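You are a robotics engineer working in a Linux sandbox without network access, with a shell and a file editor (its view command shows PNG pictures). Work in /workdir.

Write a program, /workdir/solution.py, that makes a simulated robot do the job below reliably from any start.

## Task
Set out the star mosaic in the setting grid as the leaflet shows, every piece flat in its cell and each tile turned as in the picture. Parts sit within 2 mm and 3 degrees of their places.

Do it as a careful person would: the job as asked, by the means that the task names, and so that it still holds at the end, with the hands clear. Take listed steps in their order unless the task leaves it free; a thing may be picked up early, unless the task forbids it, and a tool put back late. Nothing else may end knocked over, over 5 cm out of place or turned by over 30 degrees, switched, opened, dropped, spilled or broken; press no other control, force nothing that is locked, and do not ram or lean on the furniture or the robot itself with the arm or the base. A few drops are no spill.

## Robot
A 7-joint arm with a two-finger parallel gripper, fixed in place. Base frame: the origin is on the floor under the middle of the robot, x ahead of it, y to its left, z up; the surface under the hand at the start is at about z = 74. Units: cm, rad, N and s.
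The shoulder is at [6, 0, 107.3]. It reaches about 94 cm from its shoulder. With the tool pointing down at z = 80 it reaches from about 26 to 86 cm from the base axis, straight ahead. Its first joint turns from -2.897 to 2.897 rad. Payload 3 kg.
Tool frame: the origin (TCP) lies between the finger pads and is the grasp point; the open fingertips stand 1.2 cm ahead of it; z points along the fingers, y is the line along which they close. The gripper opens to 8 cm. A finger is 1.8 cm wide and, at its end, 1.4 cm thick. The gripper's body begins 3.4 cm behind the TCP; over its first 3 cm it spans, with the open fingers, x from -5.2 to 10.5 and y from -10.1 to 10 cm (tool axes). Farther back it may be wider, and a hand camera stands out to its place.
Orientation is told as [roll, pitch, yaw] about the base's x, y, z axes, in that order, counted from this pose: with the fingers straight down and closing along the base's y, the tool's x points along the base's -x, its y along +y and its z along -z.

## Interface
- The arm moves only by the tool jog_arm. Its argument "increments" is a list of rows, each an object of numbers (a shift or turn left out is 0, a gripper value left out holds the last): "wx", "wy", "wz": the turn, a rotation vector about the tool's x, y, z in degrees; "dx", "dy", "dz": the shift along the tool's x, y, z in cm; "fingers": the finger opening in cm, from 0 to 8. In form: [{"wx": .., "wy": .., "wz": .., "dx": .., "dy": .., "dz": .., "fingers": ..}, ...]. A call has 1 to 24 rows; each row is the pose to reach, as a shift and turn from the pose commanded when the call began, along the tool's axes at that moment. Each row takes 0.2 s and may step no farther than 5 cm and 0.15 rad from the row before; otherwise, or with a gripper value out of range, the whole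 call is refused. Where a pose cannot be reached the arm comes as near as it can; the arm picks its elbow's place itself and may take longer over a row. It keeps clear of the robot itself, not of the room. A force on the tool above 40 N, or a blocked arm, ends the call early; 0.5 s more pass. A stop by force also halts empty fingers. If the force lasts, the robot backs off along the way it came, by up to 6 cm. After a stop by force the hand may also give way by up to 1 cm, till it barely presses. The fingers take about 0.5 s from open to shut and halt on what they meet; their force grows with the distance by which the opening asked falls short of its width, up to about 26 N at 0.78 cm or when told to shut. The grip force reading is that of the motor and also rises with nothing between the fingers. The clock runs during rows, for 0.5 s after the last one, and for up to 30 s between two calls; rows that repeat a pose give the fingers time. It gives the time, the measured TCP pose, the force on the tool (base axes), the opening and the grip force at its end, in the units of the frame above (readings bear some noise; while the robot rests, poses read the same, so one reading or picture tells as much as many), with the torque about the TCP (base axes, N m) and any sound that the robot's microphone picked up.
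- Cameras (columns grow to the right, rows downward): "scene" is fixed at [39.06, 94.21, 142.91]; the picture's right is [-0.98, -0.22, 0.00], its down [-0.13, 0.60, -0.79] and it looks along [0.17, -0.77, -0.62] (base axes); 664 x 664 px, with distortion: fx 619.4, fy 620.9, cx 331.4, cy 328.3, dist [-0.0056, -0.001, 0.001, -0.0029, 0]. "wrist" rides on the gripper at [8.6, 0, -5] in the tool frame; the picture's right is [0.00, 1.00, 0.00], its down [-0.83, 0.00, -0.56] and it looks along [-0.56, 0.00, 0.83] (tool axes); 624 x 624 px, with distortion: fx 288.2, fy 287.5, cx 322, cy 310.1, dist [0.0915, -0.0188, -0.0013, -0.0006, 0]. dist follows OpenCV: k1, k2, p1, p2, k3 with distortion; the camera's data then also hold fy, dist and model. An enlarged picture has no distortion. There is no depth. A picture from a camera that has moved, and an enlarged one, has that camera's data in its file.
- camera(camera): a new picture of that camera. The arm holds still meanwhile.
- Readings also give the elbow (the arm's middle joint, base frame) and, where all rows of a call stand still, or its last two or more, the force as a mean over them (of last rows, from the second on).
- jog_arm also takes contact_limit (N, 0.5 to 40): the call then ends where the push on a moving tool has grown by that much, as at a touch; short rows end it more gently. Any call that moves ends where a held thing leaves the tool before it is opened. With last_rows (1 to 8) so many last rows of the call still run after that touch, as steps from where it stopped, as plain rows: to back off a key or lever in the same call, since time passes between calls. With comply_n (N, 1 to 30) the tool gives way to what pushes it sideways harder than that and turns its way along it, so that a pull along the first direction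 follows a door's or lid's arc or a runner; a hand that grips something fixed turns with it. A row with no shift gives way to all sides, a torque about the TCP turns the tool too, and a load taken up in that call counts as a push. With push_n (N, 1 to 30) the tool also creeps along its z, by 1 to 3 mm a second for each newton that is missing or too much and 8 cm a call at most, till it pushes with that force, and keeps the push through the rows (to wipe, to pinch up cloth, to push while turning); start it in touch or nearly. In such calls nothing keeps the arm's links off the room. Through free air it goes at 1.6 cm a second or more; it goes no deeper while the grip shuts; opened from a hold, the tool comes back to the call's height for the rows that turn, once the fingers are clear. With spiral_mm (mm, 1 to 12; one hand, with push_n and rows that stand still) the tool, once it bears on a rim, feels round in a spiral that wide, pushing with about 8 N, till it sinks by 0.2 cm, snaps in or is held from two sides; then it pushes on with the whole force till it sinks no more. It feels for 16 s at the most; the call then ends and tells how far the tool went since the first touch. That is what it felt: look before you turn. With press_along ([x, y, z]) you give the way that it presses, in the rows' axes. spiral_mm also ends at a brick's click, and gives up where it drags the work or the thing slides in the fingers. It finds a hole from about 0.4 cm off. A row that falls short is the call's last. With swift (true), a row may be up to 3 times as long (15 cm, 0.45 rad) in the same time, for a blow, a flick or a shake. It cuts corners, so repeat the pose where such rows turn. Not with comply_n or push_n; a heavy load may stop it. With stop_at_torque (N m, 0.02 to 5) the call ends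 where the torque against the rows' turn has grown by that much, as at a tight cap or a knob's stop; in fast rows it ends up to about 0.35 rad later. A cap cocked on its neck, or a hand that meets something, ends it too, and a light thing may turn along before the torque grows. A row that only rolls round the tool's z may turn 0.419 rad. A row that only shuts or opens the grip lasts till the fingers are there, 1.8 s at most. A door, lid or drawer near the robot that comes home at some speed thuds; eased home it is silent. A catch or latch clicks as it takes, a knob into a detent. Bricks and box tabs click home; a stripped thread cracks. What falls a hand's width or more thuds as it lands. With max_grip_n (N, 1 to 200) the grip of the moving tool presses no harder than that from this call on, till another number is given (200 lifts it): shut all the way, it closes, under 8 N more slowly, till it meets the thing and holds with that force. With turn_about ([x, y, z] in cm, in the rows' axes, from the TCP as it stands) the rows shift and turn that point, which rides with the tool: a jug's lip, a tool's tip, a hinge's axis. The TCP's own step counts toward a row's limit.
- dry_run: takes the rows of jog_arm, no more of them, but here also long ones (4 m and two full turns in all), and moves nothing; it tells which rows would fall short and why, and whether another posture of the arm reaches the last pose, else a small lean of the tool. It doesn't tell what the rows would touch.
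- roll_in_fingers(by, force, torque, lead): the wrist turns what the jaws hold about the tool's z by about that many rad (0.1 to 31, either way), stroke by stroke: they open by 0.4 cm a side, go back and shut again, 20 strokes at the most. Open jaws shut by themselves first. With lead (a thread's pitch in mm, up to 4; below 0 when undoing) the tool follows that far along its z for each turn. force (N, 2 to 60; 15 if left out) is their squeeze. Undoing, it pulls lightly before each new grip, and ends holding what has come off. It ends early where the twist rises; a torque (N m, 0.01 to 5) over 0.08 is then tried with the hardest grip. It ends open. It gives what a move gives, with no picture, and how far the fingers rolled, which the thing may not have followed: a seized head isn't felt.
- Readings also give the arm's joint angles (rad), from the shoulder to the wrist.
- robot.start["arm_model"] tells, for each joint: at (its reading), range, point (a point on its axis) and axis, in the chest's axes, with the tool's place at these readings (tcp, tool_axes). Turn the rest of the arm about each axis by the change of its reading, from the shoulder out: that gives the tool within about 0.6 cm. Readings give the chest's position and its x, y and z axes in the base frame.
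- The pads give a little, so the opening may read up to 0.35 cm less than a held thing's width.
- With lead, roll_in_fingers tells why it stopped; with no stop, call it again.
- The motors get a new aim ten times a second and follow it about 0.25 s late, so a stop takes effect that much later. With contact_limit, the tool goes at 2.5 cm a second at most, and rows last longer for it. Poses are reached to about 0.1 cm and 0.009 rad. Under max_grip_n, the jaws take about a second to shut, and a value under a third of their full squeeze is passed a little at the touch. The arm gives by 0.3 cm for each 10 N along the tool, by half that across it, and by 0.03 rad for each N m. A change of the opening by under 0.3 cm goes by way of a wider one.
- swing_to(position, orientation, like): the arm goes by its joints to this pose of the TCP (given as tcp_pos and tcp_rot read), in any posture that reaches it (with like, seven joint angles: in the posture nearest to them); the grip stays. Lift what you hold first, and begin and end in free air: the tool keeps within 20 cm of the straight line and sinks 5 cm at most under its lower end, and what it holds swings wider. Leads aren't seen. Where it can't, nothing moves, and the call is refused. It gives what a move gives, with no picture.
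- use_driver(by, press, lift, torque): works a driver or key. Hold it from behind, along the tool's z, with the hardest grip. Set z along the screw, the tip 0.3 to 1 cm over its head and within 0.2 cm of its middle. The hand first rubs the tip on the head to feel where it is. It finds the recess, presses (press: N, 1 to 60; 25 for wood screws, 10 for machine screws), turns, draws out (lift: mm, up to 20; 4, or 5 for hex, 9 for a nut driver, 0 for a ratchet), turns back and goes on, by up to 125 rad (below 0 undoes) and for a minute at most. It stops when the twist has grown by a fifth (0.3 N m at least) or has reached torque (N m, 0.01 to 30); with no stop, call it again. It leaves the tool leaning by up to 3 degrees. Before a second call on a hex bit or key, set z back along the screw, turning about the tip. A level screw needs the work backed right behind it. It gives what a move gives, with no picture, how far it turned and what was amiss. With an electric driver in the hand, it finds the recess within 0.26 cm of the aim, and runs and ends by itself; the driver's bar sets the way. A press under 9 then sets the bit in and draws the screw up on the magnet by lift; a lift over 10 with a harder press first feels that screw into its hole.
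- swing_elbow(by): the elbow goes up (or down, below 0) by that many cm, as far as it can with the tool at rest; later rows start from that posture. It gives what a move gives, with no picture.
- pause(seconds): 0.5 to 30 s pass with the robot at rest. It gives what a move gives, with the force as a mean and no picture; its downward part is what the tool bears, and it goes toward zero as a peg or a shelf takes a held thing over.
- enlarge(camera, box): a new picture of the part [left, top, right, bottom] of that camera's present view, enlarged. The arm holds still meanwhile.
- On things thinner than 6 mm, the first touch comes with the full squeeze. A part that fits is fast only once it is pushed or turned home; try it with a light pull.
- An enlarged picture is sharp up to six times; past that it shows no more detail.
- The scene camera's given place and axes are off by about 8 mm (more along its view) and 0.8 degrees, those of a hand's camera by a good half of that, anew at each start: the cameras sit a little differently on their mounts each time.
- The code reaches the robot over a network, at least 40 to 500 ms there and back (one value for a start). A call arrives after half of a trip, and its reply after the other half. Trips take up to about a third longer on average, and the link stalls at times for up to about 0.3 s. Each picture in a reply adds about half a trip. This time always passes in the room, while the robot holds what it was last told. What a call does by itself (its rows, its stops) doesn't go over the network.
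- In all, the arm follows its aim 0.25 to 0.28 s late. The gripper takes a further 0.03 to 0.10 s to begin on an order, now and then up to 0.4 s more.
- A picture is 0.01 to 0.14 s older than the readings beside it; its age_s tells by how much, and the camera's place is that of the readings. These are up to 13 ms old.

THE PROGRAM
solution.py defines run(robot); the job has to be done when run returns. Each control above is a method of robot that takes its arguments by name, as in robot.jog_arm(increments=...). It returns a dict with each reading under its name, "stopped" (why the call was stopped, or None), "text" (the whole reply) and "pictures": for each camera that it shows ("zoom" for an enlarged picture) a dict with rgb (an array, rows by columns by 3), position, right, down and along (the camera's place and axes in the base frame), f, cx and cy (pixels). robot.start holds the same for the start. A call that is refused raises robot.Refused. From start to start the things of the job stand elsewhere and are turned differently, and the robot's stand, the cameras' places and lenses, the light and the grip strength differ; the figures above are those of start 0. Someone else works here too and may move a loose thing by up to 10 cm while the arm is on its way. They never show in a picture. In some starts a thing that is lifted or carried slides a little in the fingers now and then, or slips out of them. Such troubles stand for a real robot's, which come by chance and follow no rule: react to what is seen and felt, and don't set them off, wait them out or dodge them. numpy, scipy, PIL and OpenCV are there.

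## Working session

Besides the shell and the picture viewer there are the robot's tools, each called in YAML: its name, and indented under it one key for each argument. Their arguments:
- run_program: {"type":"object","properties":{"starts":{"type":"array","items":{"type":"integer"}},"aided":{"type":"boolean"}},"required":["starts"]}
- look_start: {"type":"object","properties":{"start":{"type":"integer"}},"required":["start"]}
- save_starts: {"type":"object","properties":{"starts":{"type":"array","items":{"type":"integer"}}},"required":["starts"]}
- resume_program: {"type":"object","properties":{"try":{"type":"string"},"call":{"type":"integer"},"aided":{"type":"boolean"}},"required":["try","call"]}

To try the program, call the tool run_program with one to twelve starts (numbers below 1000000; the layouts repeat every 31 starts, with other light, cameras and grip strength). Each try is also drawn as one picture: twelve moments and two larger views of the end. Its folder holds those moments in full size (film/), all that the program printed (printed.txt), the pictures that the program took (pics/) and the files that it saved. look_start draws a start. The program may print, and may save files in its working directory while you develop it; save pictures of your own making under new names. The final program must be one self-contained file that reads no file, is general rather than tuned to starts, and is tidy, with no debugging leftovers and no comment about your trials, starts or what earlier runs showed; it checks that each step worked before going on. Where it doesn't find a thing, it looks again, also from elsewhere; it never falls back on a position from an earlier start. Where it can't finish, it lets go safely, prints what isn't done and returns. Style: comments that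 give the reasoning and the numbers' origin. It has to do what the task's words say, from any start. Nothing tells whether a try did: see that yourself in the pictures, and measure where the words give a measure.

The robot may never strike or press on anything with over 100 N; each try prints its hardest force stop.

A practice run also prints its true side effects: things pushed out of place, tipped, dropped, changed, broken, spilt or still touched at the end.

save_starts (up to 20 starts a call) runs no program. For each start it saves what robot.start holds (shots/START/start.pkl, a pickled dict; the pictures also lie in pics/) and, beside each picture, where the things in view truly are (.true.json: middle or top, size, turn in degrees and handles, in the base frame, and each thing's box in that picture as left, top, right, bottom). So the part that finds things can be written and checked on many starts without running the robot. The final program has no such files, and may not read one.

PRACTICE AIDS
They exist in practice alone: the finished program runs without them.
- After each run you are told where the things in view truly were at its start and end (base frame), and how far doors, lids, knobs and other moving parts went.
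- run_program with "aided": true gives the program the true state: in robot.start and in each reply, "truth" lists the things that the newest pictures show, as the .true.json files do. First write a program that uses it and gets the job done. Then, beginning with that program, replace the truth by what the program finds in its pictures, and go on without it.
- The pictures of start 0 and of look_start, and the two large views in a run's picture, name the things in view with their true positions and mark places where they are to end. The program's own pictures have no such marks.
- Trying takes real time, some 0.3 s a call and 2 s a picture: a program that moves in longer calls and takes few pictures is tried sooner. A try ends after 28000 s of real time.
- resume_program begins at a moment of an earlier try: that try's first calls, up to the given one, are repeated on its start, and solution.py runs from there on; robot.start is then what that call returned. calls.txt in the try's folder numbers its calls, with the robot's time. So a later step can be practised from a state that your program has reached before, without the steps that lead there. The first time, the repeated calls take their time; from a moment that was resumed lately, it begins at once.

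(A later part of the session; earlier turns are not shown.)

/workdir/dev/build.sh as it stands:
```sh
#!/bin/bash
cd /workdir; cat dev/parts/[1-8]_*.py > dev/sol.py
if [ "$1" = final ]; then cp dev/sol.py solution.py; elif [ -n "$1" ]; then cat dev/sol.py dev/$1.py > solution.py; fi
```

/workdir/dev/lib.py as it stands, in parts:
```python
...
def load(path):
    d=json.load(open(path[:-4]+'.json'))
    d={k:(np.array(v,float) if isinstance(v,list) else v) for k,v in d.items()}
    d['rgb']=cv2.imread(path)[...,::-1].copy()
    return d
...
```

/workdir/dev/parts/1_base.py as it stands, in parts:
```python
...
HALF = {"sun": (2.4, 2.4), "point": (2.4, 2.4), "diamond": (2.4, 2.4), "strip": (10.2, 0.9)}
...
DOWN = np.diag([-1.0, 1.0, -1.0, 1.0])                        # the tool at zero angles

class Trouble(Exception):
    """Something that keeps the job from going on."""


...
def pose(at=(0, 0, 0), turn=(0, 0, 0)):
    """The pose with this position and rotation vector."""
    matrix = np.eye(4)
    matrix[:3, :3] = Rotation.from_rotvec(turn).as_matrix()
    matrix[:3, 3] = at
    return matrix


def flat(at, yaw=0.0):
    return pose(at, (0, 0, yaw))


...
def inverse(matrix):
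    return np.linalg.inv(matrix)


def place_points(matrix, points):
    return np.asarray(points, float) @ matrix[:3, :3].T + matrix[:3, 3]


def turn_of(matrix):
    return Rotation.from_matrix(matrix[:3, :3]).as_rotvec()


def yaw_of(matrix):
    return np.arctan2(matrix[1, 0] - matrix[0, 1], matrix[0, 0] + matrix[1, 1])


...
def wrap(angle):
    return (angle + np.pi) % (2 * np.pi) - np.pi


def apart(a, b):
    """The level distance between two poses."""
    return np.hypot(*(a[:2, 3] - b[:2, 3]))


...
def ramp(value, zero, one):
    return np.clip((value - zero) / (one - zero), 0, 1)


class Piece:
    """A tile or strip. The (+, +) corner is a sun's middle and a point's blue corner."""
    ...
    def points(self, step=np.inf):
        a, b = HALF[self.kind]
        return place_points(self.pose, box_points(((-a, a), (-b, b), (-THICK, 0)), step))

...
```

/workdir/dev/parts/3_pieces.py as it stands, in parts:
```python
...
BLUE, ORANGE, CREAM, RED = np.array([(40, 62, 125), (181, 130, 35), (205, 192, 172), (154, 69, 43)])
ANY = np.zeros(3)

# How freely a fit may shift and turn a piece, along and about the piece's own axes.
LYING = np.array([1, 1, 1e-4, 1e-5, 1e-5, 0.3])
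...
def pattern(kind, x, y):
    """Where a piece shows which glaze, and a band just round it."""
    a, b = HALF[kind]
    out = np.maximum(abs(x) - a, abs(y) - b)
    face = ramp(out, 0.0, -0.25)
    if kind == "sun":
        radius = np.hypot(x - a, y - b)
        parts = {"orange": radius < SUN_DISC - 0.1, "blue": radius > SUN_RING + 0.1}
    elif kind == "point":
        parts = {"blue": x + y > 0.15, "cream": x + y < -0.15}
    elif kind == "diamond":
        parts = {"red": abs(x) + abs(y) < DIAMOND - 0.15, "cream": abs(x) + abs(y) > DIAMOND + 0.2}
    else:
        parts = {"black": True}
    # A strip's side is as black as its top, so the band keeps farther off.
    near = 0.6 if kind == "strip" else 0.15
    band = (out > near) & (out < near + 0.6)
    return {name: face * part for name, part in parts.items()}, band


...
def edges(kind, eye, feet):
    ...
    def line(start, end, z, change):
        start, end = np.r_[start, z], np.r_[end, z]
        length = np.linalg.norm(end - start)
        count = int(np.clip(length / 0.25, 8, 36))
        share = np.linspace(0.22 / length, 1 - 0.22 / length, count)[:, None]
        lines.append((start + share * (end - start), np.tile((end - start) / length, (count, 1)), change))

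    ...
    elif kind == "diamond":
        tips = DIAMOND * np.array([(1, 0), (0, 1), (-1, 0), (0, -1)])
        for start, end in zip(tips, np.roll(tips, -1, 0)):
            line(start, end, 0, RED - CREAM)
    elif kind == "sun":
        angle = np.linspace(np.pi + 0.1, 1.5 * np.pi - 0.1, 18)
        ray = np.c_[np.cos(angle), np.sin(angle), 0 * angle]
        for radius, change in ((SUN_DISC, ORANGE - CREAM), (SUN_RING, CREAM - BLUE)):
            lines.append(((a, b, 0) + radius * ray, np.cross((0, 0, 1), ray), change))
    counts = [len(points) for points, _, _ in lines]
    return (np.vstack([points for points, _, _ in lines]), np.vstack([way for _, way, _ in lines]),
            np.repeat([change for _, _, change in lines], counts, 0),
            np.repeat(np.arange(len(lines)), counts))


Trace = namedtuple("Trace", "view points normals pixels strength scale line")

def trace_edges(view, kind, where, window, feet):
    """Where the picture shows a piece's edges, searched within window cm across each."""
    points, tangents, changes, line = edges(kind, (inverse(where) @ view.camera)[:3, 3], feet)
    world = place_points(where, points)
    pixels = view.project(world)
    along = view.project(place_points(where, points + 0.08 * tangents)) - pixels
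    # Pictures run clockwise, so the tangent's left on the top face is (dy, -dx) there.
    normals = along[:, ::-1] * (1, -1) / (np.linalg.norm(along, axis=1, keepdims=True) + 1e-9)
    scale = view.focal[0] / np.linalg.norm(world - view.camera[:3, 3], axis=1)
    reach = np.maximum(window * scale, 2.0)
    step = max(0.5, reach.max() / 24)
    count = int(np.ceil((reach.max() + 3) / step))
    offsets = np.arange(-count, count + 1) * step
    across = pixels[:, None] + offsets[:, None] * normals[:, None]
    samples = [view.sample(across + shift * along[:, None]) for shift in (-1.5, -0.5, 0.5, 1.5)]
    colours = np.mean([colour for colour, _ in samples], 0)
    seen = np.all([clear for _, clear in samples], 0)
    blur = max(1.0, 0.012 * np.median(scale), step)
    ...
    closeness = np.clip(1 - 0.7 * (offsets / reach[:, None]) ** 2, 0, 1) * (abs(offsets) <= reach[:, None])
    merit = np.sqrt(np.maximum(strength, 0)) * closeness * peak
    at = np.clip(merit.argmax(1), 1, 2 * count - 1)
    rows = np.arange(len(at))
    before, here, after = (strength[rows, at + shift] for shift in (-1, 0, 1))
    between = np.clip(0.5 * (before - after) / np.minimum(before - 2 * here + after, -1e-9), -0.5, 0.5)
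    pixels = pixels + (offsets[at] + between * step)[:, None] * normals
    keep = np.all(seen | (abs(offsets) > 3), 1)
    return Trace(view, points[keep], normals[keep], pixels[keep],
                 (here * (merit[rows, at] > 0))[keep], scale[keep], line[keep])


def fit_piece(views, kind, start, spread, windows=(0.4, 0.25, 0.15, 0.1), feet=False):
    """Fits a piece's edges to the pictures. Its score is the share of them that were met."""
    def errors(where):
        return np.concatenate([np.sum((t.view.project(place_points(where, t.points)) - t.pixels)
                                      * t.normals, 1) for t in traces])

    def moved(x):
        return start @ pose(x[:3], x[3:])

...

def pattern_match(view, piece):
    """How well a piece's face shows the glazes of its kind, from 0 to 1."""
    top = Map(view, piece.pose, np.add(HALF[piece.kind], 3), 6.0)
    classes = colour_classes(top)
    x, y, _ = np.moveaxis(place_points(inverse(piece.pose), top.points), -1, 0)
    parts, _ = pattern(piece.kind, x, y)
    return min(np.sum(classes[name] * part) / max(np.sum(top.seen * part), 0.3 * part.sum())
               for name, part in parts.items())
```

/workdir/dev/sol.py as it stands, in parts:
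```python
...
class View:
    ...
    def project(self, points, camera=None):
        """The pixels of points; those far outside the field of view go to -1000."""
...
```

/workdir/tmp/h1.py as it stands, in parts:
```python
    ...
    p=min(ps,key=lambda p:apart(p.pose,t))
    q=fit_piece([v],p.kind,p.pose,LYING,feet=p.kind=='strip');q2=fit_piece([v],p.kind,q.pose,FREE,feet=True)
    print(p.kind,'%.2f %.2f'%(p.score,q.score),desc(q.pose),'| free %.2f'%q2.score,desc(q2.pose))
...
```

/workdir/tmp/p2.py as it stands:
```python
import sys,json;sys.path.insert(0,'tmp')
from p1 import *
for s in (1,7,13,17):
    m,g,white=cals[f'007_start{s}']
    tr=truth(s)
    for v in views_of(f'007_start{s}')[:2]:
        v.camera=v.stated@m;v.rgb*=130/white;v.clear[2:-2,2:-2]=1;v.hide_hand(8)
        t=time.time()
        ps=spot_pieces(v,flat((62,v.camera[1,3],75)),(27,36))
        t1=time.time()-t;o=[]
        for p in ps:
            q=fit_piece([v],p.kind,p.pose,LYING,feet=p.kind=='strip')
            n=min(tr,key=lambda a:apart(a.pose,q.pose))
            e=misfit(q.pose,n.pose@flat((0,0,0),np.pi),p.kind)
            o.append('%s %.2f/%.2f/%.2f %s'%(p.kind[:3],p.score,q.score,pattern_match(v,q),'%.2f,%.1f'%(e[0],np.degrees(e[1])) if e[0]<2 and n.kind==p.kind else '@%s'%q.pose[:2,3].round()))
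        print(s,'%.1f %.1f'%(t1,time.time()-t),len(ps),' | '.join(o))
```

View /workdir/tmp/a.png

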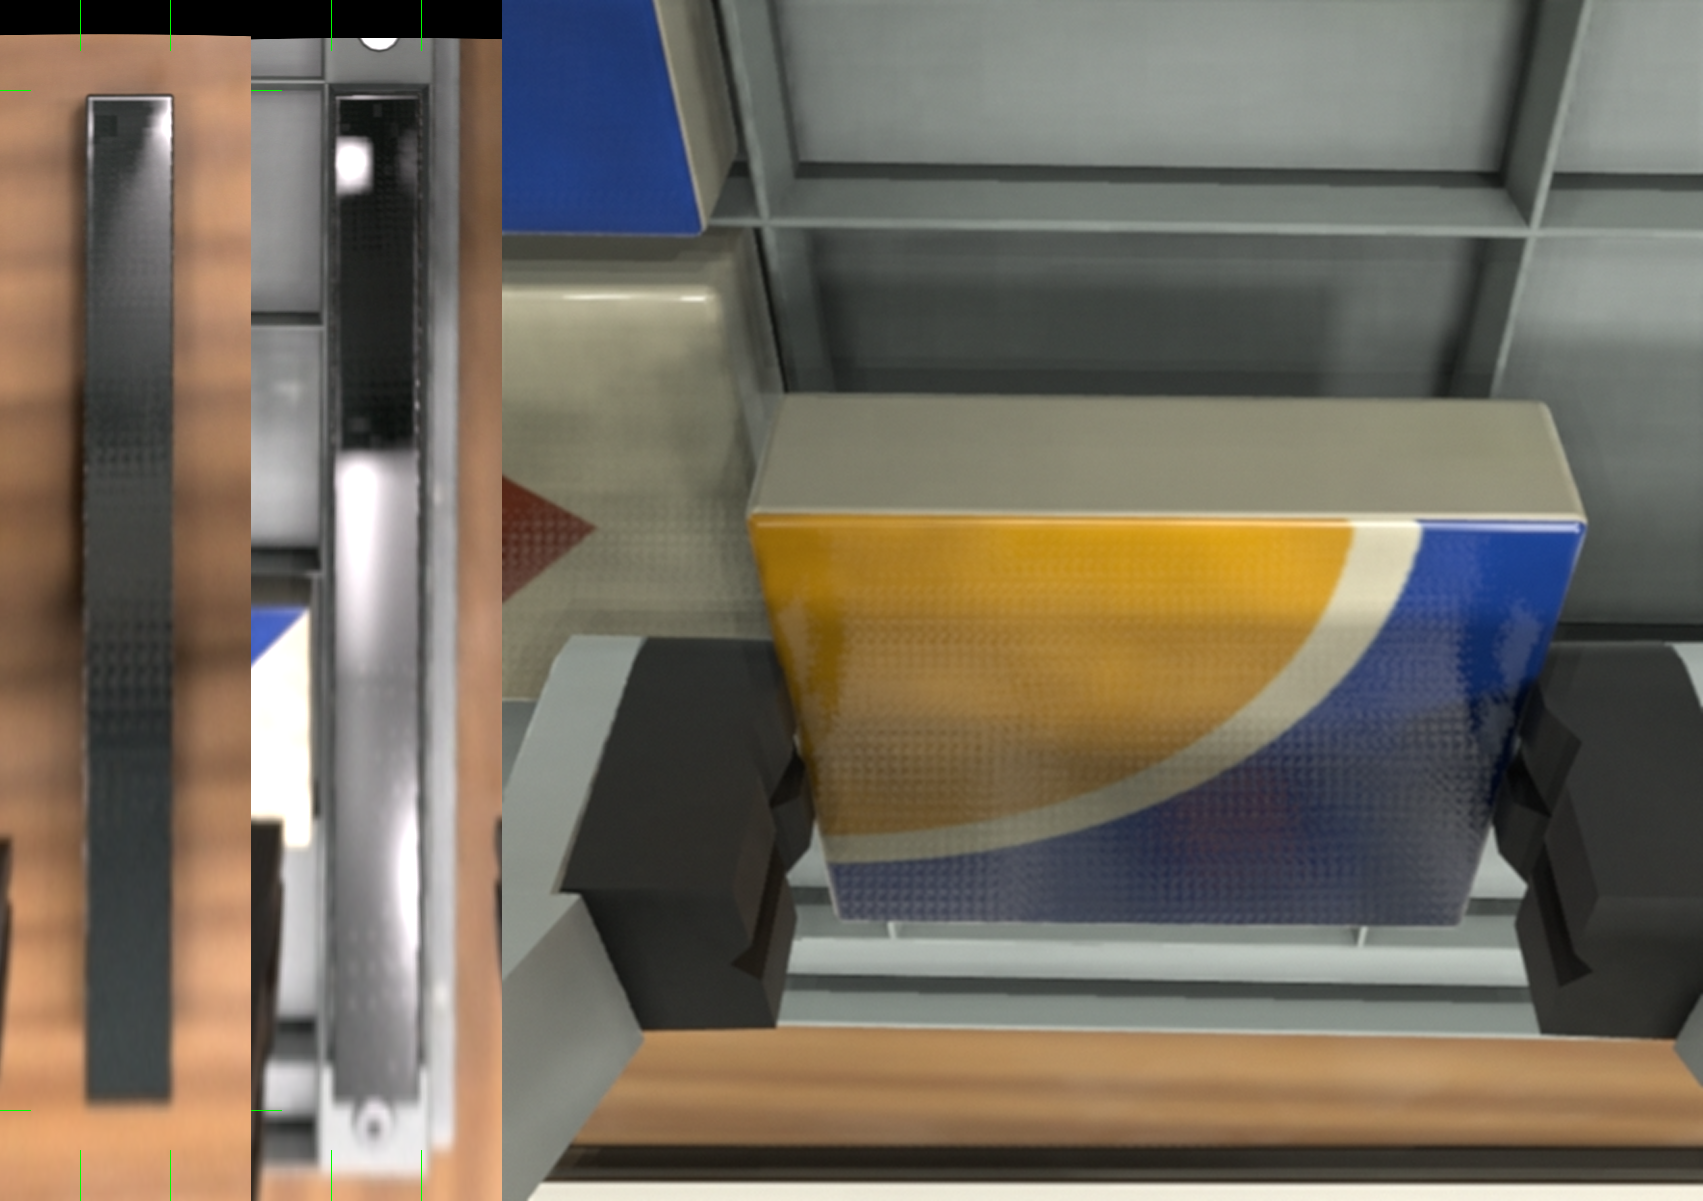

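```bash
cd /workdir; cut -c1-200 runs/006_start4/printed.txt | head -70; python3 - <<'E'
import pickle
log=pickle.load(open('runs/006_start4/log.pkl','rb'))
for i in (9,24,19): print(log[i][2]['text'][:900]);print('--')
print(log[9][2].keys())
d=pickle.load(open('shots/4/start.pkl','rb'));print(d.keys());print(d['arm_model'])
E
```

```text
go [55  5 85] n6 z 84.86 err [ 0.02  0.03 -0.14] [ 0.002  0.004 -0.   ] F [-0.3, -0.3, -0.8] gap 8.01 0.0  t 1.9
go [ 63.9 -11.   80.5] n8 z 80.45 err [ 0.02  0.1  -0.05] [-0.002  0.    -0.   ] F [0.3, -0.1, -0.2] gap 5.8 0.1  t 4.4
go [ 63.9  -11.    75.87] n6 z 75.8 err [ 0.    0.05 -0.07] [-0.002  0.    -0.   ] F [-0.4, 1.4, 0.1] gap 5.8 0.1  t 7.0
go [ 63.9  -11.    75.87] n3 z 75.8 err [ 0.    0.05 -0.07] [-0.002  0.    -0.   ] F [-0.5, -0.4, 0.1] gap 4.71 27.1  t 8.6
go [ 63.9 -11.   79. ] n3 z 78.89 err [ 0.02  0.18 -0.11] [-0.002  0.    -0.   ] F [-0.2, 0.0, -1.2] gap 4.71 26.4  t 10.1
go [65.63  7.42 78.2 ] n9 z 78.1 err [ 0.14  0.11 -0.1 ] [-0.002  0.    -0.004] F [-0.4, 0.1, -0.1] gap 4.71 27.2  t 12.7
go [65.63  7.42 76.3 ] n13 z 76.85 err [0.02 0.04 0.  ] [-0.002  0.    -0.005] F [0.6, 0.6, -0.1] gap 4.71 26.6 stopped in row 11: the force on the tool changed by as much  t 16.8
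go [65.63  7.42 76.85] n2 z 76.85 err [0.02 0.04 0.  ] [-0.002  0.    -0.005] F [0.4, 0.4, 0.0] gap 5.38 0.0  t 18.6
go [65.63  7.42 81.  ] n3 z 80.97 err [ 0.09  0.01 -0.03] [-0.002  0.    -0.005] F [-1.2, 0.3, -1.1] gap 5.38 0.1  t 20.0
go [46.8  1.5 80.5] n8 z 80.48 err [-0.    0.08 -0.02] [-0.002  0.001  0.   ] F [0.0, 0.4, 0.9] gap 5.8 0.1  t 23.0
go [46.8   1.5  75.87] n6 z 75.81 err [ 0.1   0.04 -0.06] [-0.003  0.003  0.002] F [-0.3, 0.0, 0.1] gap 5.8 0.1  t 25.6
go [46.8   1.5  75.87] n3 z 75.8 err [ 0.09  0.05 -0.07] [-0.003  0.003  0.002] F [-0.1, 0.0, 0.0] gap 4.69 27.2  t 27.2
go [46.8  1.5 79. ] n3 z 78.96 err [ 0.01 -0.03  0.  ] [-0.002 -0.001  0.002] F [0.8, 0.6, 0.7] gap 0.0 19.6 stopped in row 3: the held thing left the tool; the commande t 29.4
go [65.63 12.62 78.2 ] n10 z 78.07 err [-0.05 -0.08 -0.13] [-0.002  0.    -0.001] F [-0.7, 0.1, 0.0] gap 0.0 20.5  t 32.4
go [65.63 12.62 76.3 ] n13 z 76.3 err [-0.01 -0.1   0.  ] [-0.002 -0.     0.002] F [0.7, 0.4, 0.2] gap 0.0 20.2  t 36.9
go [65.63 12.62 76.3 ] n2 z 76.36 err [-0.   -0.03  0.06] [-0.002 -0.     0.002] F [0.4, 2.8, 1.0] gap 2.14 0.0  t 43.5
go [65.63 12.62 81.  ] n3 z 80.91 err [-0.02 -0.17 -0.09] [-0.002 -0.     0.002] F [-0.6, -0.2, -0.5] gap 5.45 0.1  t 45.0
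go [48.7 20.8 80.5] n8 z 80.41 err [-0.02 -0.04 -0.09] [-0.002 -0.002  0.002] F [0.7, 0.5, -0.5] gap 5.85 0.1  t 47.9
go [48.7  20.8  75.87] n6 z 75.74 err [-0.15 -0.02 -0.13] [-0.002 -0.     0.002] F [-0.3, 0.5, 0.3] gap 5.85 0.1  t 50.5
go [48.7  20.8  75.87] n3 z 75.74 err [-0.14 -0.03 -0.13] [-0.002 -0.     0.002] F [-0.2, 0.8, -0.1] gap 4.69 26.9  t 52.2
go [48.7 20.8 79. ] n3 z 78.99 err [-0.07 -0.11 -0.01] [-0.002 -0.     0.002] F [0.9, 0.6, 0.0] gap 4.69 26.8  t 53.7
go [70.83  7.42 78.2 ] n19 z 78.17 err [ 0.   -0.08 -0.03] [-0.002 -0.002 -0.002] F [-0.7, -0.3, -0.4] gap 4.69 26.6  t 58.3
go [70.83  7.42 76.3 ] n13 z 77.02 err [0.07 0.01 0.  ] [-0.002 -0.002 -0.002] F [0.5, 0.2, 0.5] gap 4.69 27.0 stopped in row 10: the force on the tool changed by as much  t 62.2
go [70.83  7.42 77.02] n2 z 77.02 err [0.07 0.01 0.  ] [-0.002 -0.002 -0.002] F [0.5, 0.7, 0.3] gap 5.39 0.1  t 64.1
go [70.83  7.42 81.  ] n2 z 81.01 err [-0.17  0.03  0.01] [-0.002 -0.002 -0.002] F [-1.7, 0.2, 0.3] gap 5.39 0.1  t 65.4
go [46.1 36.3 80.5] n16 z 80.47 err [ 0.01 -0.06 -0.03] [-0.004 -0.002  0.003] F [-0.4, 0.5, 0.1] gap 5.82 0.0  t 70.0
go [46.1  36.3  75.87] n6 z 75.8 err [-0.01 -0.09 -0.07] [-0.003 -0.001  0.005] F [0.8, -0.4, 1.0] gap 5.82 0.0  t 72.5
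go [46.1  36.3  75.87] n3 z 75.79 err [-0.01 -0.1  -0.08] [-0.003 -0.001  0.005] F [0.3, 0.5, 0.3] gap 4.71 27.0  t 74.2
go [46.1 36.3 79. ] n3 z 78.94 err [ 0.03  0.11 -0.06] [-0.004 -0.002  0.005] F [-0.2, 0.1, -0.2] gap 4.71 27.1  t 75.6
go [70.83 12.62 78.2 ] n15 z 78.22 err [0.02 0.08 0.02] [-0.007 -0.003  0.004] F [0.7, -0.2, -0.2] gap 4.71 27.2  t 79.5
go [70.83 12.62 76.3 ] n13 z 77.0 err [0.03 0.03 0.  ] [-0.007 -0.003  0.004] F [-0.6, 1.2, 0.9] gap 4.71 26.3 stopped in row 10: the force on the tool changed by as much  t 83.3
go [70.83 12.62 77.  ] n2 z 77.02 err [ 0.05 -0.06  0.02] [-0.001  0.004  0.003] F [-0.2, 0.4, 0.4] gap 5.38 0.1  t 85.3
go [70.83 12.62 81.  ] n3 z 80.95 err [-0.07 -0.01 -0.05] [-0.     0.004  0.003] F [-0.8, 0.4, -0.6] gap 5.38 0.0  t 86.8
go [62.1 39.3 80.5] n17 z 80.45 err [-0.09  0.   -0.05] [-0.002  0.     0.   ] F [-0.3, 0.6, -0.2] gap 5.81 0.1  t 91.7
go [62.1  39.3  75.97] n6 z 75.76 err [ 0.    0.09 -0.21] [-0.002  0.    -0.002] F [-0.1, -0.5, -0.8] gap 5.81 0.1  t 94.3
go [62.1  39.3  75.97] n3 z 75.76 err [ 0.    0.09 -0.21] [-0.002  0.    -0.002] F [-0.4, 0.0, -0.3] gap 4.67 27.5  t 95.9
go [62.1 39.3 79. ] n3 z 78.71 err [-0.16  0.   -0.29] [-0.002  0.    -0.002] F [-0.9, 0.0, -1.1] gap 4.67 26.9  t 97.4
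go [60.43 12.72 78.2 ] n12 z 78.12 err [-0.03 -0.06 -0.08] [-0.003  0.005  0.   ] F [-0.2, -0.8, -0.2] gap 4.67 27.2  t 100.6
go [60.43 12.72 76.3 ] n13 z 76.58 err [0.01 0.02 0.  ] [0.002 0.    0.   ] F [-1.0, 0.2, 0.2] gap 4.67 26.7 stopped in row 13: the force on the tool changed by as much  t 105.1
go [60.43 12.72 76.58] n2 z 76.59 err [0.01 0.02 0.01] [0.002 0.    0.   ] F [0.5, -0.3, -0.1] gap 5.4 0.2  t 107.0
go [60.43 12.72 81.  ] n3 z 80.98 err [-0.11  0.01 -0.02] [0.002 0.    0.   ] F [0.2, 0.7, 1.1] gap 5.4 0.0  t 108.5
go [65.81 45.72 80.5 ] n20 z 80.46 err [-0.03  0.03 -0.04] [-0.004  0.    -0.002] F [-0.9, -0.4, -1.3] gap 2.81 0.0  t 114.1
go [65.81 45.72 75.87] n6 z 75.81 err [-0.06 -0.1  -0.06] [-0.004  0.    -0.002] F [-0.1, 0.7, 0.5] gap 2.81 0.1  t 116.6
go [65.81 45.72 75.87] n3 z 75.85 err [-0.07 -0.1  -0.02] [-0.004  0.    -0.002] F [0.0, -0.6, 0.1] gap 1.73 27.1  t 118.3
go [65.81 45.72 79.  ] n3 z 78.96 err [ 0.03 -0.14 -0.04] [-0.004  0.002 -0.002] F [0.3, -0.1, -1.4] gap 1.73 26.7  t 119.8
go [56.73  9.02 78.2 ] n21 z 78.2 err [ 0.03 -0.03  0.  ] [-0.004 -0.002 -0.004] F [-0.7, 0.2, -1.0] gap 1.73 27.5  t 124.8
go [56.73  9.02 76.3 ] n13 z 76.64 err [-0.   -0.05  0.  ] [-0.004 -0.002  0.003] F [-0.8, -0.8, 0.9] gap 1.73 26.9 stopped in row 13: the force on the tool changed by as much  t 128.7
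go [56.73  9.02 76.64] n2 z 76.64 err [-0.   -0.05  0.  ] [-0.004 -0.002  0.003] F [0.2, 0.3, -0.1] gap 2.42 0.1  t 130.7
go [56.73  9.02 81.  ] n3 z 80.99 err [-0.07  0.02 -0.01] [-0.004 -0.002  0.003] F [0.0, 0.3, -0.4] gap 2.42 0.0  t 132.1
go [70  0 90] n5 z 89.97 err [ 0.   -0.17 -0.03] [-0.002  0.002  0.004] F [0.3, 0.2, -0.9] gap 6.03 0.1  t 134.5
go [ 78 -16  88] n13 z 88.13 err [-0.09  0.05  0.13] [0.002 0.    0.003] F [0.6, -0.4, 1.1] gap 6.03 0.0  t 138.0
go [ 86.8 -15.9  79. ] n4 z 78.89 err [-0.09  0.16 -0.11] [-0.    -0.     0.002] F [-1.2, 1.1, 0.6] gap 6.03 0.0  t 140.3
[-0.609, 1.227, 0.586, 1.176, -0.651, 0.485, -3.245]
go [ 86.8  -15.9   75.65] n7 z 75.68 err [0.13 0.07 0.03] [-0.001 -0.004 -0.001] F [0.3, -0.7, 0.5] gap 6.03 0.1  t 143.1
[-0.583, 1.307, 0.571, 1.103, -0.653, 0.466, -3.262]
go [ 86.8  -15.9   75.65] n3 z 75.67 err [0.12 0.07 0.02] [-0.001 -0.004 -0.001] F [0.6, 0.3, 0.0] gap 4.75 26.8  t 144.8
go [ 86.5 -15.9  79. ] n4 z 78.99 err [-0.04  0.07 -0.01] [-0.002 -0.002 -0.001] F [-0.2, -0.3, -0.9] gap 4.75 26.9  t 146.9
go [ 76.  -15.9  79. ] n5 z 79.06 err [-0.03 -0.01  0.06] [-0.001 -0.004  0.001] F [-0.5, -0.7, -0.8] gap 4.75 26.9  t 149.8
go [52 -8 79] n11 z 79.04 err [ 0.04 -0.09  0.04] [-0.001 -0.004 -0.001] F [-0.4, -0.4, -0.5] gap 4.75 27.3  t 152.9
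go [52.  -8.  75.3] n13 z 75.64 err [ 0.   -0.14  0.  ] [-0.001 -0.004 -0.001] F [0.3, -0.5, -1.6] gap 4.75 27.1 stopped in row 13: the force on the tool changed by as much  t 157.1
go [52.   -8.   75.64] n2 z 75.64 err [ 0.   -0.15  0.  ] [-0.001 -0.004 -0.001] F [-0.5, 0.2, 0.2] gap 6.02 0.1  t 158.7
go [52 -8 85] n3 z 84.97 err [ 0.14 -0.03 -0.03] [-0.002 -0.004 -0.001] F [0.1, 0.1, -0.2] gap 6.02 0.1  t 160.4
go [62 10 95] n22 z 89.14 err [ -5.74 -10.2   -5.86] [ 0.383  0.011 -1.666] F [0.2, -0.9, -0.3] gap 8.02 0.0  t 164.2
time: 16.8
tcp_pos: [65.65, 7.46, 76.85]
tcp_rot: [-0.002, 0.0, -0.005]
wrist_force: [0.6, 0.6, -0.1]
torque: [-0.02, -0.02, 0.04]
finger_gap: 4.71
grip_force: 26.6
joint angles: [0.19, 0.654, -0.063, 1.991, 0.075, 0.497, 0.08]
elbow: [31.21, 4.55, 127.44]
joints allow a turn about the tool's z of: [2.618, -4.363]
chest position: [0.0, -0.0, 107.3]
chest axes: [[1.0, 0.0, 0.0], [0.0, 1.0, 0.0], [0.0, 0.0, 1.0]]
stopped in row 11: the force on the tool changed by as much as was asked; the commanded pose now lies on the row's line, as far along as the tool got
--
time: 43.5
tcp_pos: [65.63, 12.59, 76.36]
tcp_rot: [-0.002, 0.0, 0.002]
wrist_force: [0.4, 2.8, 1.0]
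mean force: [-0.03, 2.33, 0.71]
torque: [0.03, -0.01, -0.05]
finger_gap: 2.14
grip_force: 0.0
joint angles: [0.253, 0.682, -0.044, 1.953, 0.054, 0.506, 0.171]
elbow: [31.48, 6.55, 126.93]
joints allow a turn about the tool's z of: [2.443, -4.538]
chest position: [0.0, 0.01, 107.3]
chest axes: [[1.0, 0.0, 0.0], [0.0, 1.0, -0.0001], [0.0, 0.0001, 1.0]]
--
time: 32.4
tcp_pos: [65.58, 12.54, 78.07]
tcp_rot: [-0.002, 0.0, -0.001]
wrist_force: [-0.7, 0.1, 0.0]
torque: [-0.03, 0.0, 0.03]
finger_gap: 0.0
grip_force: 20.5
joint angles: [0.257, 0.642, -0.047, 1.969, 0.052, 0.532, 0.175]
elbow: [31.07, 6.2, 127.85]
joints allow a turn about the tool's z of: [2.443, -4.538]
chest position: [0.0, -0.0, 107.3]
chest axes: [[1.0, 0.0, 0.0], [0.0, 1.0, 0.0], [0.0, 0.0, 1.0]]
--
dict_keys(['stopped', 'text', 'time', 'tcp_pos', 'tcp_rot', 'wrist_force', 'torque', 'finger_gap', 'grip_force', 'joint angles', 'elbow', "joints allow a turn about the tool's z of", 'chest position', 'chest axes', 'stopped in row 11', 'truth'])
dict_keys(['stopped', 'text', 'time', 'tcp_pos', 'tcp_rot', 'wrist_force', 'torque', 'finger_gap', 'grip_force', 'joint angles', 'elbow', 'chest position', 'chest axes', 'pictures', 'arm_model'])
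{'at': [0.30456, -0.34261, 0.01134, 2.48011, 0.00454, 1.00409, 0.31311], 'range': [[-2.86234, 2.86234], [-1.72788, 1.72788], [-2.86234, 2.86234], [0.10472, 3.03687], [-2.86234, 2.86234], [-0.57596, 3.12414], [-3.64774, 2.07694]], 'point': [[6.0, 0.0, 0.0], [6.0, 0.0, 0.0], [-4.13, -3.18, 29.76], [3.26, -0.76, 32.53], [38.28, 10.61, 18.88], [38.28, 10.61, 18.88], [46.66, 13.32, 8.18]], 'axis': [[0.0, 0.0, 1.0], [-0.2999, 0.954, 0.0], [-0.3205, -0.1007, 0.9419], [-0.3101, 0.9507, -0.0038], [0.8027, 0.2597, -0.5369], [-0.3078, 0.9514, 0.0], [0.0, 0.0, -1.0]], 'slides': [False, False, False, False, False, False, False], 'tcp': [46.65, 13.32, -1.82], 'tool_axes': [[-1.0, 0.0002, 0.0], [0.0002, 1.0, 0.0], [0.0, 0.0, -1.0]]}
```

```bash
cd /workdir; python3 - <<'E'
import pickle,re
log=pickle.load(open('runs/006_start4/log.pkl','rb'))
print(log[18][2]['stopped']); 
for l in log:
    if 'out of reach' in l[2]['text']: print(l[2]['text'])
for s in range(20):
    d=pickle.load(open(f'shots/{s}/start.pkl','rb'));print(s,d['tcp_pos'],d['tcp_rot'],d['chest position'],d['arm_model']['point'][1],d['joint angles'])
E
cat runs/007_start1/printed.txt | head -8 | cut -c1-1200
```

```text
stopped in row 3: the held thing left the tool; the commanded pose is now the measured one
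time: 164.2
tcp_pos: [56.26, -0.2, 89.14]
tcp_rot: [0.224, 0.258, -1.655]
wrist_force: [0.2, -0.9, -0.3]
torque: [0.04, 0.01, 0.05]
finger_gap: 8.02
grip_force: 0.0
joint angles: [-0.387, 0.473, 0.264, 1.92, -2.861, -0.572, -1.845]
elbow: [26.68, -6.26, 131.6]
out of reach, approached as far as the arm can: row 10 (row 10: joint 5, 6 at its end (1 is at the shoulder); short by 0.6 cm and 0.07 rad)
joints allow a turn about the tool's z of: [4.014, -1.745]
chest position: [0.01, 0.01, 107.3]
chest axes: [[1.0, 0.0, 0.0], [0.0, 1.0, -0.0001], [0.0, 0.0001, 1.0]]
0 [37.28, 41.73, 100.64] [0.0, 0.0, 0.0] [0.01, -0.01, 107.31] [6.0, 0.0, 0.0] [0.92, 0.0, 0.009, 2.246, 0.0, 0.895, 0.929]
1 [24.44, 43.07, 107.91] [0.0, 0.0, 0.0] [-0.01, 0.0, 107.29] [6.0, 0.0, 0.0] [1.155, -0.243, 0.009, 2.318, 0.002, 1.066, 1.164]
2 [45.73, 14.81, 100.64] [0.0, 0.0, 0.0] [0.0, -0.01, 107.3] [6.0, 0.0, 0.0] [0.34, -0.284, 0.016, 2.562, 0.005, 0.866, 0.353]
3 [30.15, 38.24, 99.24] [0.0, 0.0, 0.0] [0.0, 0.0, 107.31] [6.0, 0.0, 0.0] [0.991, -0.176, 0.016, 2.491, 0.003, 0.827, 1.005]
4 [46.64, 13.3, 105.48] [0.0, 0.0, 0.0] [0.0, -0.0, 107.3] [6.0, 0.0, 0.0] [0.305, -0.342, 0.012, 2.48, 0.005, 1.004, 0.312]
5 [45.19, -21.36, 100.33] [0.0, 0.0, 0.0] [-0.02, 0.01, 107.33] [6.0, 0.0, 0.0] [0.48, -0.368, -0.965, 2.482, -0.384, 0.913, -0.209]
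6 [27.25, 47.17, 103.59] [0.0, 0.0, 0.0] [-0.0, -0.0, 107.29] [6.0, 0.0, 0.0] [1.134, -0.051, 0.012, 2.225, 0.0, 0.967, 1.147]
7 [20.57, 43.1, 101.59] [0.0, 0.0, 0.002] [-0.01, 0.0, 107.3] [6.0, 0.0, 0.0] [1.23, -0.208, 0.014, 2.456, 0.003, 0.894, 1.241]
8 [48.35, -3.84, 99.88] [0.0, 0.0, 0.0] [0.02, -0.0, 107.28] [6.0, 0.0, 0.0] [-0.065, -0.269, -0.026, 2.567, -0.009, 0.843, -0.084]
9 [53.27, 8.11, 101.02] [0.0, 0.0, 0.0] [0.0, -0.01, 107.3] [6.0, 0.0, 0.0] [0.164, -0.126, 0.007, 2.382, 0.002, 0.885, 0.169]
10 [45.26, -7.35, 98.78] [0.0, 0.0, 0.0] [-0.0, -0.0, 107.29] [6.0, 0.0, 0.0] [-0.049, -0.333, -0.14, 2.658, -0.063, 0.815, -0.138]
11 [46.9, 12.41, 105.76] [0.0, 0.0, 0.0] [0.0, 0.01, 107.29] [6.0, 0.0, 0.0] [-0.044, -0.365, 0.321, 2.475, 0.133, 1.019, 0.187]
12 [43.92, 20.58, 102.73] [0.0, 0.0, 0.002] [-0.0, -0.0, 107.3] [6.0, 0.0, 0.0] [0.475, -0.295, 0.023, 2.512, 0.009, 0.925, 0.49]
13 [50.55, 1.91, 107.08] [0.0, 0.0, 0.0] [-0.01, -0.0, 107.29] [6.0, 0.0, 0.0] [0.028, -0.304, 0.014, 2.4, 0.005, 1.045, 0.038]
14 [54.12, -13.38, 108.35] [0.0, 0.0, 0.0] [0.01, -0.01, 107.3] [6.0, 0.0, 0.0] [0.304, -0.18, -0.55, 2.211, -0.105, 1.087, -0.19]
15 [36.62, 40.39, 99.09] [0.0, 0.0, 0.0] [-0.01, -0.01, 107.29] [6.0, 0.0, 0.0] [0.918, -0.019, 0.003, 2.314, 0.0, 0.846, 0.922]
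16 [48.45, 2.77, 102.94] [0.0, 0.0, 0.0] [-0.01, -0.02, 107.29] [6.0, 0.0, 0.0] [0.051, -0.318, 0.014, 2.527, 0.005, 0.932, 0.061]
17 [27.28, 33.88, 100.13] [0.0, 0.0, 0.0] [-0.02, -0.01, 107.31] [6.0, 0.0, 0.0] [0.991, -0.354, 0.019, 2.641, 0.009, 0.855, 1.002]
18 [41.15, 33.73, 102.41] [0.0, 0.0, 0.0] [0.02, 0.01, 107.29] [6.0, 0.0, 0.0] [0.764, -0.122, 0.0, 2.34, 0.0, 0.925, 0.764]
19 [43.06, 22.35, 102.14] [0.0, 0.0, 0.0] [0.0, 0.0, 107.29] [6.0, 0.0, 0.0] [0.543, -0.283, 0.0, 2.515, 0.0, 0.908, 0.543]
{'stopped': None, 'text': 'would fall short: row 2, 3 (row 2: the arm is stretched; short by 24.0 cm and 0.0 rad; another posture of the arm reaches the last pose)', 'would fall short': 'row 2, 3 (row 2: the arm is stretched; short by 24.0 cm and 0.0 rad; another posture of the arm reaches the last pose)', 'pictures': {}}
{'stopped': None, 'text': 'every row is in reach', 'every row is in reach': '', 'pictures': {}}
go [ 55.  40. 104.] n8 z 104.1 err [0.18 0.11 0.1 ] [-0.     0.002  0.002] F [0.2, 0.0, 0.1] gap 8.01 0.0  t 2.4
go [ 55.  40. 104.] n1 z 104.05 err [0.11 0.12 0.05] [0. 0. 0.] F [0.1, -0.3, 0.5] gap 8.01 0.0  t 3.2
go [ 55. -20. 104.] n15 z 103.89 err [ 0.08 -0.07 -0.11] [0.002 0.    0.   ] F [0.7, 0.0, 0.5] gap 8.01 0.1  t 7.1
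go [ 55. -20. 104.] n1 z 103.89 err [ 0.08 -0.09 -0.11] [0. 0. 0.] F [-1.0, 0.3, 0.2] gap 8.01 0.1  t 7.8
go [ 62.  10. 100.] n8 z 100.16 err [0.02 0.02 0.16] [-0.002  0.     0.   ] F [-0.5, -0.1, 0.4] gap 8.01 0.1  t 10.2
go [ 62.  10. 100.] n1 z 100.13 err [-0.02  0.01  0.13] [0. 0. 0.] F [-0.3, 1.0, -0.2] gap 8.01 0.1  t 11.0
```

```bash
cd /workdir; cat > dev/parts/4_arm.py <<'E'
# ---------------------------------------------------------------- the arm

# The hand camera as the robot's description states it, in tool axes.
STATED_MOUNT = pose((8.6, 0, -5.12), Rotation.from_euler("xyz", (-34.2, 0, 90), True).as_rotvec())
# The last joint lets the upright hand turn this far from the arm's own direction.
YAW_RANGE = (-1.8, 3.4)


def tool_pose(reply):
    return pose(reply["tcp_pos"], Rotation.from_euler("xyz", reply["tcp_rot"]).as_rotvec()) @ DOWN


def upright(at, yaw):
    return flat(at, yaw) @ DOWN


class Arm:
    """Moves the tool between poses in the base frame.

    Rows count from the commanded pose, which no reading gives, so it is kept in aim.
    """

    def __init__(self, robot):
        self.robot = robot
        self.read(robot.start)
        self.aim = self.tool
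        self.shoulder = np.add(robot.start["chest position"], robot.start["arm_model"]["point"][1])

    def read(self, reply):
        self.tool, self.gap = tool_pose(reply), reply["finger_gap"]

    def bearing(self, where):
        return np.arctan2(*(where[:2, 3] - self.shoulder[:2])[::-1])

    def wrist_turn(self, tool):
        """The tool's yaw from the arm's direction, counted so that it never crosses the stop."""
        middle = np.mean(YAW_RANGE)
        return middle + wrap(yaw_of(tool @ DOWN) - self.bearing(tool) - middle)

    def spare_reach(self, tool):
        """How much farther the arm could stretch, from the lengths in its model.

        The sixth joint lies 20.7 behind the TCP and 8.8 to the side, at most 71.4 from
        the shoulder.
        """
        way = tool[:3, 3] - self.shoulder
        along = way @ tool[:3, 2]
        return 71.4 - np.hypot(along - 20.7, np.sqrt(way @ way - along ** 2) - 8.8)

    def reaches(self, tool):
        return self.spare_reach(tool) > 0.3 and YAW_RANGE[0] < self.wrist_turn(tool) < YAW_RANGE[1]

    def glide(self, start, end, step, turn=0.14, eased=True):
        """The poses of a straight move in steps up to these; yaw and lean change apart."""
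        def parts(tool):
            yaw = self.bearing(tool) + self.wrist_turn(tool)
            return np.r_[tool[:3, 3], turn_of(tool @ DOWN @ flat((0, 0, 0), -yaw)), yaw]

        first, change = parts(start), parts(end) - parts(start)
        steps = max(np.linalg.norm(change[:3]) / step,
                    (np.linalg.norm(change[3:6]) + abs(change[6])) / turn, 0.1)
        # The eased move is 1.5 times as fast as its mean at its fastest.
        shares = np.linspace(0, 1, int(np.ceil(steps * (1.5 if eased else 1))) + 1)[1:]
        if eased:
            shares = shares ** 2 * (3 - 2 * shares)
        return [pose(x[:3], x[3:6]) @ upright((0, 0, 0), x[6]) for x in first + shares[:, None] * change]

    def rows(self, poses):
        offsets = inverse(self.aim) @ np.array(poses)
        return [dict(zip(("dx", "dy", "dz", "wx", "wy", "wz"),
                         np.r_[offset[:3, 3], np.degrees(turn_of(offset))].tolist())) for offset in offsets]

    def can_pass(self, stations):
        """Whether the robot itself finds the way through these poses within reach."""
        for turn in (0.5, 0.8, 1.2, 2.0):
            poses = [p for start, end in zip([self.aim] + stations, stations)
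                     for p in self.glide(start, end, 30 * turn, turn, eased=False)]
            if len(poses) <= 24:
                break
        try:
            return "would fall short" not in self.robot.dry_run(increments=self.rows(poses))
        except self.robot.Refused:
            return False

    def follow(self, poses, fingers=None, **options):
        """Runs through poses. Returns whether a touch that was asked for ended the move."""
        for first in range(0, len(poses), 24):
            part = poses[first:first + 24]
            rows = self.rows(part)
            if fingers is not None:
                rows[0]["fingers"] = float(np.clip(fingers, 0, 8))
            reply = self.robot.jog_arm(increments=rows, **options)
            self.read(reply)
            if reply["stopped"] and "row's line" in reply["stopped"]:
                way = part[-1][:3, 3] - self.aim[:3, 3]
                share = (self.tool[:3, 3] - self.aim[:3, 3]) @ way / (way @ way + 1e-9)
                rest = inverse(self.aim) @ part[-1]
                self.aim = self.aim @ pose(share * rest[:3, 3], np.clip(share, 0, 1) * turn_of(rest))
                return True
            if reply["stopped"] or "out of reach" in reply["text"]:
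                self.aim = self.tool
                raise Setback(reply["stopped"] or "a pose was out of reach")
            self.aim = part[-1]
        return False

    def move(self, target, step=2.0, fingers=None):
        self.follow(self.glide(self.aim, target, step), fingers)

    def feel(self, target, limit=3.0):
        """Creeps to a pose, or till it touches; 0.15 a row keeps the overshoot to a few newtons."""
        return self.follow(self.glide(self.aim, target, 0.15, eased=False), contact_limit=limit)

    def set_fingers(self, gap):
        self.follow([self.aim] * 2, gap)

    def unwind(self, target):
        """Swings the empty hand to an upright pose, in the arm's plain elbow-up posture."""
        yaw, bearing = yaw_of(target @ DOWN), self.bearing(target)
        self.read(self.robot.swing_to(position=target[:3, 3].tolist(), orientation=[0.0, 0.0, float(yaw)],
                                      like=[float(bearing), 0.2, 0.0, 2.1, 0.0, 0.8,
                                            float(-self.wrist_turn(target))]))
        self.aim = target
E
python3 - <<'E'
import re
p='/workdir/dev/parts/1_base.py'
s=open(p).read()
s=s.replace('''class Trouble(Exception):
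    """Something that keeps the job from going on."""
''','''class Setback(Exception):
    """A step that didn't work and may be tried anew."""


class Trouble(Exception):
    """Something that keeps the job from going on."""
''')
open(p,'w').write(s)
p='/workdir/dev/parts/3_pieces.py'
s=open(p).read()
s=s.replace('''    a, b = HALF[kind]
    lines = []
''','''    a, b = np.subtract(HALF[kind], BEVEL)
    lines = []
''')
s=s.replace("lines.append(((a, b, 0) + radius * ray,","lines.append(((*HALF[kind], 0) + radius * ray,")
s=s.replace('''    scale = view.focal[0] / np.linalg.norm(world - view.camera[:3, 3], axis=1)
''','''    aside = view.project(place_points(where, points + 0.08 * np.cross((0, 0, 1), tangents))) - pixels
    scale = np.maximum(np.sum(aside * normals, 1) / 0.08,
                       0.7 * view.focal[0] / np.linalg.norm(world - view.camera[:3, 3], axis=1))
    scale = np.minimum(scale, 80.0)
''')
s=s.replace('''ANY = np.zeros(3)
''','''ANY = np.zeros(3)
BEVEL = 0.03   # the rounded edges make a piece look this much smaller all round
''')
s=s.replace('''    counts = [len(points) for points, _, _ in lines]''','''    counts = [len(points) for points, _, _ in lines]''')
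s=s.replace('''Trace = namedtuple("Trace", "view points normals pixels strength scale line")''','''Trace = namedtuple("Trace", "points normals pixels strength scale line inner")''')
s=s.replace('''    return Trace(view, points[keep], normals[keep], pixels[keep],
                 (here * (merit[rows, at] > 0))[keep], scale[keep], line[keep])
''','''    return Trace(*(values[keep] for values in
                   (points, normals, pixels, here * (merit[rows, at] > 0), scale, line, size > 0)))
''')
i=s.index('def fit_piece');j=s.index('def pattern_match')
s=s[:i]+'''def fit_piece(view, kind, start, spread, windows=(0.5, 0.3, 0.15, 0.1), feet=False):
    """Fits a piece's edges to a picture. Its score is the share of them that were met."""
    def errors(x):
        return np.sum((view.project(place_points(moved(x), trace.points)) - trace.pixels) * trace.normals, 1)

    def moved(x):
        return start @ pose(x[:3], x[3:])

    x = np.zeros(6)
    for window in windows:
        trace = trace_edges(view, kind, moved(x), window, feet)
        if len(trace.points) < 30:
            return Piece(kind, start, 0.0)
        # Steps under 6 % of the brightness are grain. An edge is met within 0.03 cm or 0.7 px.
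        trust = ramp(trace.strength, 0.06, 0.25)
        noise = np.maximum(0.03 * trace.scale, 0.7)
        for _ in range(3):
            error = errors(x)
            slopes = np.stack([(errors(x + 1e-4 * unit) - error) / 1e-4 for unit in np.eye(6)], 1)
            stray = error / np.maximum(noise, 0.3 * window * trace.scale)
            weight = trust / noise ** 2 / (1 + stray ** 2) ** 2
            normal = slopes.T @ (weight[:, None] * slopes) + np.diag(spread ** -2.0)
            x -= np.linalg.solve(normal, slopes.T @ (weight * error) + x / spread ** 2)
    met = ramp(trace.strength, 0.05, 0.1) * ramp(abs(errors(x)) / noise, 2.0, 1.0)
    # Each edge counts alike, or a strip's short ends would have no say. The glaze's edges
    # count as much as the outline: they alone tell a tile's kind and turn.
    shares = []
    for inner in {False, kind != "strip"}:
        lines = np.unique(trace.line[trace.inner == inner])
        shares.append(np.mean([met[trace.line == n].mean() for n in lines]) if len(lines) else 0.0)
    return Piece(kind, moved(x), np.prod(shares) ** (1 / len(shares)))


'''+s[j:]
open(p,'w').write(s)
E
dev/build.sh; sed -i 's/fit_piece(\[v\]/fit_piece(v/g' tmp/h1.py tmp/p2.py; python3 tmp/h1.py | cut -c1-150
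```

```text
[-0.24  -0.489  0.836] [68.237 10.009 74.8  ] -0.2463621420200777 [120.369 126.141 120.87 ]
sun 0.98 0.93 [ 63.953 -10.933  75.   ] tilt [-0. -0.] yaw 166.81 | free 0.87 [ 63.894 -10.921  75.066] tilt [-0.19 -0.65] yaw 166.95
   hand 010 False 0.99 [-0.082  0.06  -0.78 ] tilt [-0.24 -0.03] yaw -179.10  pred [ 0.011 -0.042 -0.87 ] tilt [-0. -0.] yaw 179.79 pm 0.43
   hand 010 True 0.91 [ 0.175  0.046 -0.909] tilt [-0.47  0.15] yaw 179.50  pred [ 0.011 -0.042 -0.87 ] tilt [-0. -0.] yaw 179.79 pm 0.43
   hand 011 False 0.89 [-0.05   0.06  -0.799] tilt [-0.36  0.6 ] yaw -179.77  pred [ 0.011 -0.042 -0.87 ] tilt [-0. -0.] yaw 179.79 pm 0.44
   hand 011 True 0.95 [ 0.202  0.045 -0.921] tilt [-1.23  0.03] yaw 179.16  pred [ 0.011 -0.042 -0.87 ] tilt [-0. -0.] yaw 179.79 pm 0.43
   seat 0.96 [-2.63  -2.552  1.   ] tilt [-0.  0.] yaw -179.56 pm 0.98
   seat 0.96 [-2.679 -2.553  1.06 ] tilt [0.14 1.08] yaw -179.98 pm 0.98
point 0.97 0.25 [46.775  1.552 75.   ] tilt [ 0. -0.] yaw -16.20 | free 0.65 [46.741  1.58  75.06 ] tilt [-0.28 -0.97] yaw -16.30
   hand 026 False 0.58 [ 0.793 -0.214 -1.825] tilt [-0.69  4.13] yaw -0.14  pred [-0.066 -0.062 -0.87 ] tilt [ 0. -0.] yaw -0.25 pm 0.00
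   hand 026 True 0.31 [ 0.319 -0.069 -1.71 ] tilt [-4.79 -2.05] yaw -1.57  pred [-0.066 -0.062 -0.87 ] tilt [ 0. -0.] yaw -0.25 pm 0.00
   hand 027 False 0.30 [ 0.695 -0.175 -1.786] tilt [-2.25  3.08] yaw -1.00  pred [-0.066 -0.062 -0.87 ] tilt [ 0. -0.] yaw -0.25 pm 0.00
   hand 027 True 0.25 [ 0.461 -0.061 -1.742] tilt [-2.61 -3.18] yaw -0.99  pred [-0.066 -0.062 -0.87 ] tilt [ 0. -0.] yaw -0.25 pm 0.00
   seat 0.14 [-2.166  2.466  1.   ] tilt [-0. -0.] yaw -0.43 pm 0.00
   seat 0.17 [-2.373  2.546  1.307] tilt [ 0.23 -0.32] yaw -0.18 pm 0.00
diamond 0.99 0.86 [48.723 20.837 75.   ] tilt [0. 0.] yaw -0.50 | free 0.89 [48.613 20.83  75.102] tilt [0.07 0.03] yaw -0.52
   hand 042 False 0.66 [ 0.069  0.044 -0.727] tilt [ 0.32 -0.33] yaw -0.89  pred [-0.008  0.077 -0.87 ] tilt [0. 0.] yaw -0.61 pm 0.31
   hand 042 True 0.72 [ 0.232  0.026 -0.803] tilt [0.41 0.2 ] yaw -0.16  pred [-0.008  0.077 -0.87 ] tilt [0. 0.] yaw -0.61 pm 0.33
   hand 043 False 0.63 [ 0.109  0.032 -0.724] tilt [ 0.06 -0.13] yaw -0.46  pred [-0.008  0.077 -0.87 ] tilt [0. 0.] yaw -0.61 pm 0.35
   hand 043 True 0.72 [ 0.194  0.007 -0.753] tilt [-0.14  0.27] yaw 0.10  pred [-0.008  0.077 -0.87 ] tilt [0. 0.] yaw -0.61 pm 0.37
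   seat 0.94 [ 2.577 -2.659  1.   ] tilt [0. 0.] yaw 90.28 pm 0.24
   seat 0.96 [ 2.579 -2.695  1.039] tilt [0.29 0.24] yaw 90.31 pm 0.24
sun 0.98 0.94 [46.078 36.278 75.   ] tilt [-0.  0.] yaw -151.99 | free 0.94 [46.038 36.262 75.048] tilt [0.04 1.09] yaw -152.29
   hand 058 False 0.97 [-0.028  0.07  -0.761] tilt [-0.18  0.11] yaw -179.13  pred [ 0.004  0.037 -0.87 ] tilt [-0.  0.] yaw 179.74 pm 0.42
   hand 058 True 0.91 [ 0.205  0.042 -0.865] tilt [0.04 0.01] yaw 179.69  pred [ 0.004  0.037 -0.87 ] tilt [-0.  0.] yaw 179.74 pm 0.42
   hand 059 False 0.96 [ 0.078  0.059 -0.792] tilt [-0.25  0.11] yaw 179.93  pred [ 0.004  0.037 -0.87 ] tilt [-0.  0.] yaw 179.74 pm 0.43
   hand 059 True 1.00 [ 0.178  0.036 -0.823] tilt [ 0.23 -0.1 ] yaw 179.90  pred [ 0.004  0.037 -0.87 ] tilt [-0.  0.] yaw 179.74 pm 0.42
   seat 0.95 [2.52  2.601 1.   ] tilt [0. 0.] yaw -179.65 pm 0.98
   seat 0.90 [2.375 2.634 1.158] tilt [1.19 0.35] yaw -179.69 pm 0.98
point 0.89 0.98 [62.064 39.281 75.   ] tilt [-0. -0.] yaw -95.00 | free 0.96 [62.07  39.276 75.011] tilt [-0.11 -0.82] yaw -94.74
   hand 074 False 0.95 [-0.125  0.048 -0.782] tilt [-0.36  0.08] yaw 179.98  pred [ 0.003  0.008 -0.87 ] tilt [-0. -0.] yaw -179.92 pm 0.77
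   hand 074 True 0.92 [ 0.028  0.062 -0.875] tilt [-0.92  0.38] yaw 179.33  pred [ 0.003  0.008 -0.87 ] tilt [-0. -0.] yaw -179.92 pm 0.77
   hand 075 False 0.83 [-0.207  0.082 -0.723] tilt [-0.04 -0.02] yaw -179.73  pred [ 0.003  0.008 -0.87 ] tilt [-0. -0.] yaw -179.92 pm 0.78
   hand 075 True 0.85 [ 0.087  0.103 -0.903] tilt [-1.17  0.78] yaw 178.64  pred [ 0.003  0.008 -0.87 ] tilt [-0. -0.] yaw -179.92 pm 0.77
   seat 0.99 [-7.784  2.576  1.   ] tilt [-0. -0.] yaw -89.73 pm 0.78
   seat 1.00 [-7.777  2.547  1.036] tilt [ 0.19 -0.26] yaw -89.57 pm 0.78
strip 0.94 0.64 [66.903 45.666 75.   ] tilt [0. 0.] yaw 172.81 | free 0.84 [66.979 45.668 74.879] tilt [0.1  0.45] yaw 172.85
   hand 090 False 0.97 [ 1.17   0.03  -0.869] tilt [ 0.16 -0.78] yaw -179.98  pred [ 1.12   0.039 -0.87 ] tilt [0. 0.] yaw 179.92 pm 0.64
   hand 090 True 0.97 [ 1.17   0.03  -0.869] tilt [ 0.16 -0.78] yaw -179.98  pred [ 1.12   0.039 -0.87 ] tilt [0. 0.] yaw 179.92 pm 0.64
   seat 0.67 [-11.434   0.118   1.   ] tilt [-0. -0.] yaw -89.51 pm 0.63
   seat 0.85 [-11.504   0.024   0.282] tilt [-3.62 -0.53] yaw -89.62 pm 0.64
```

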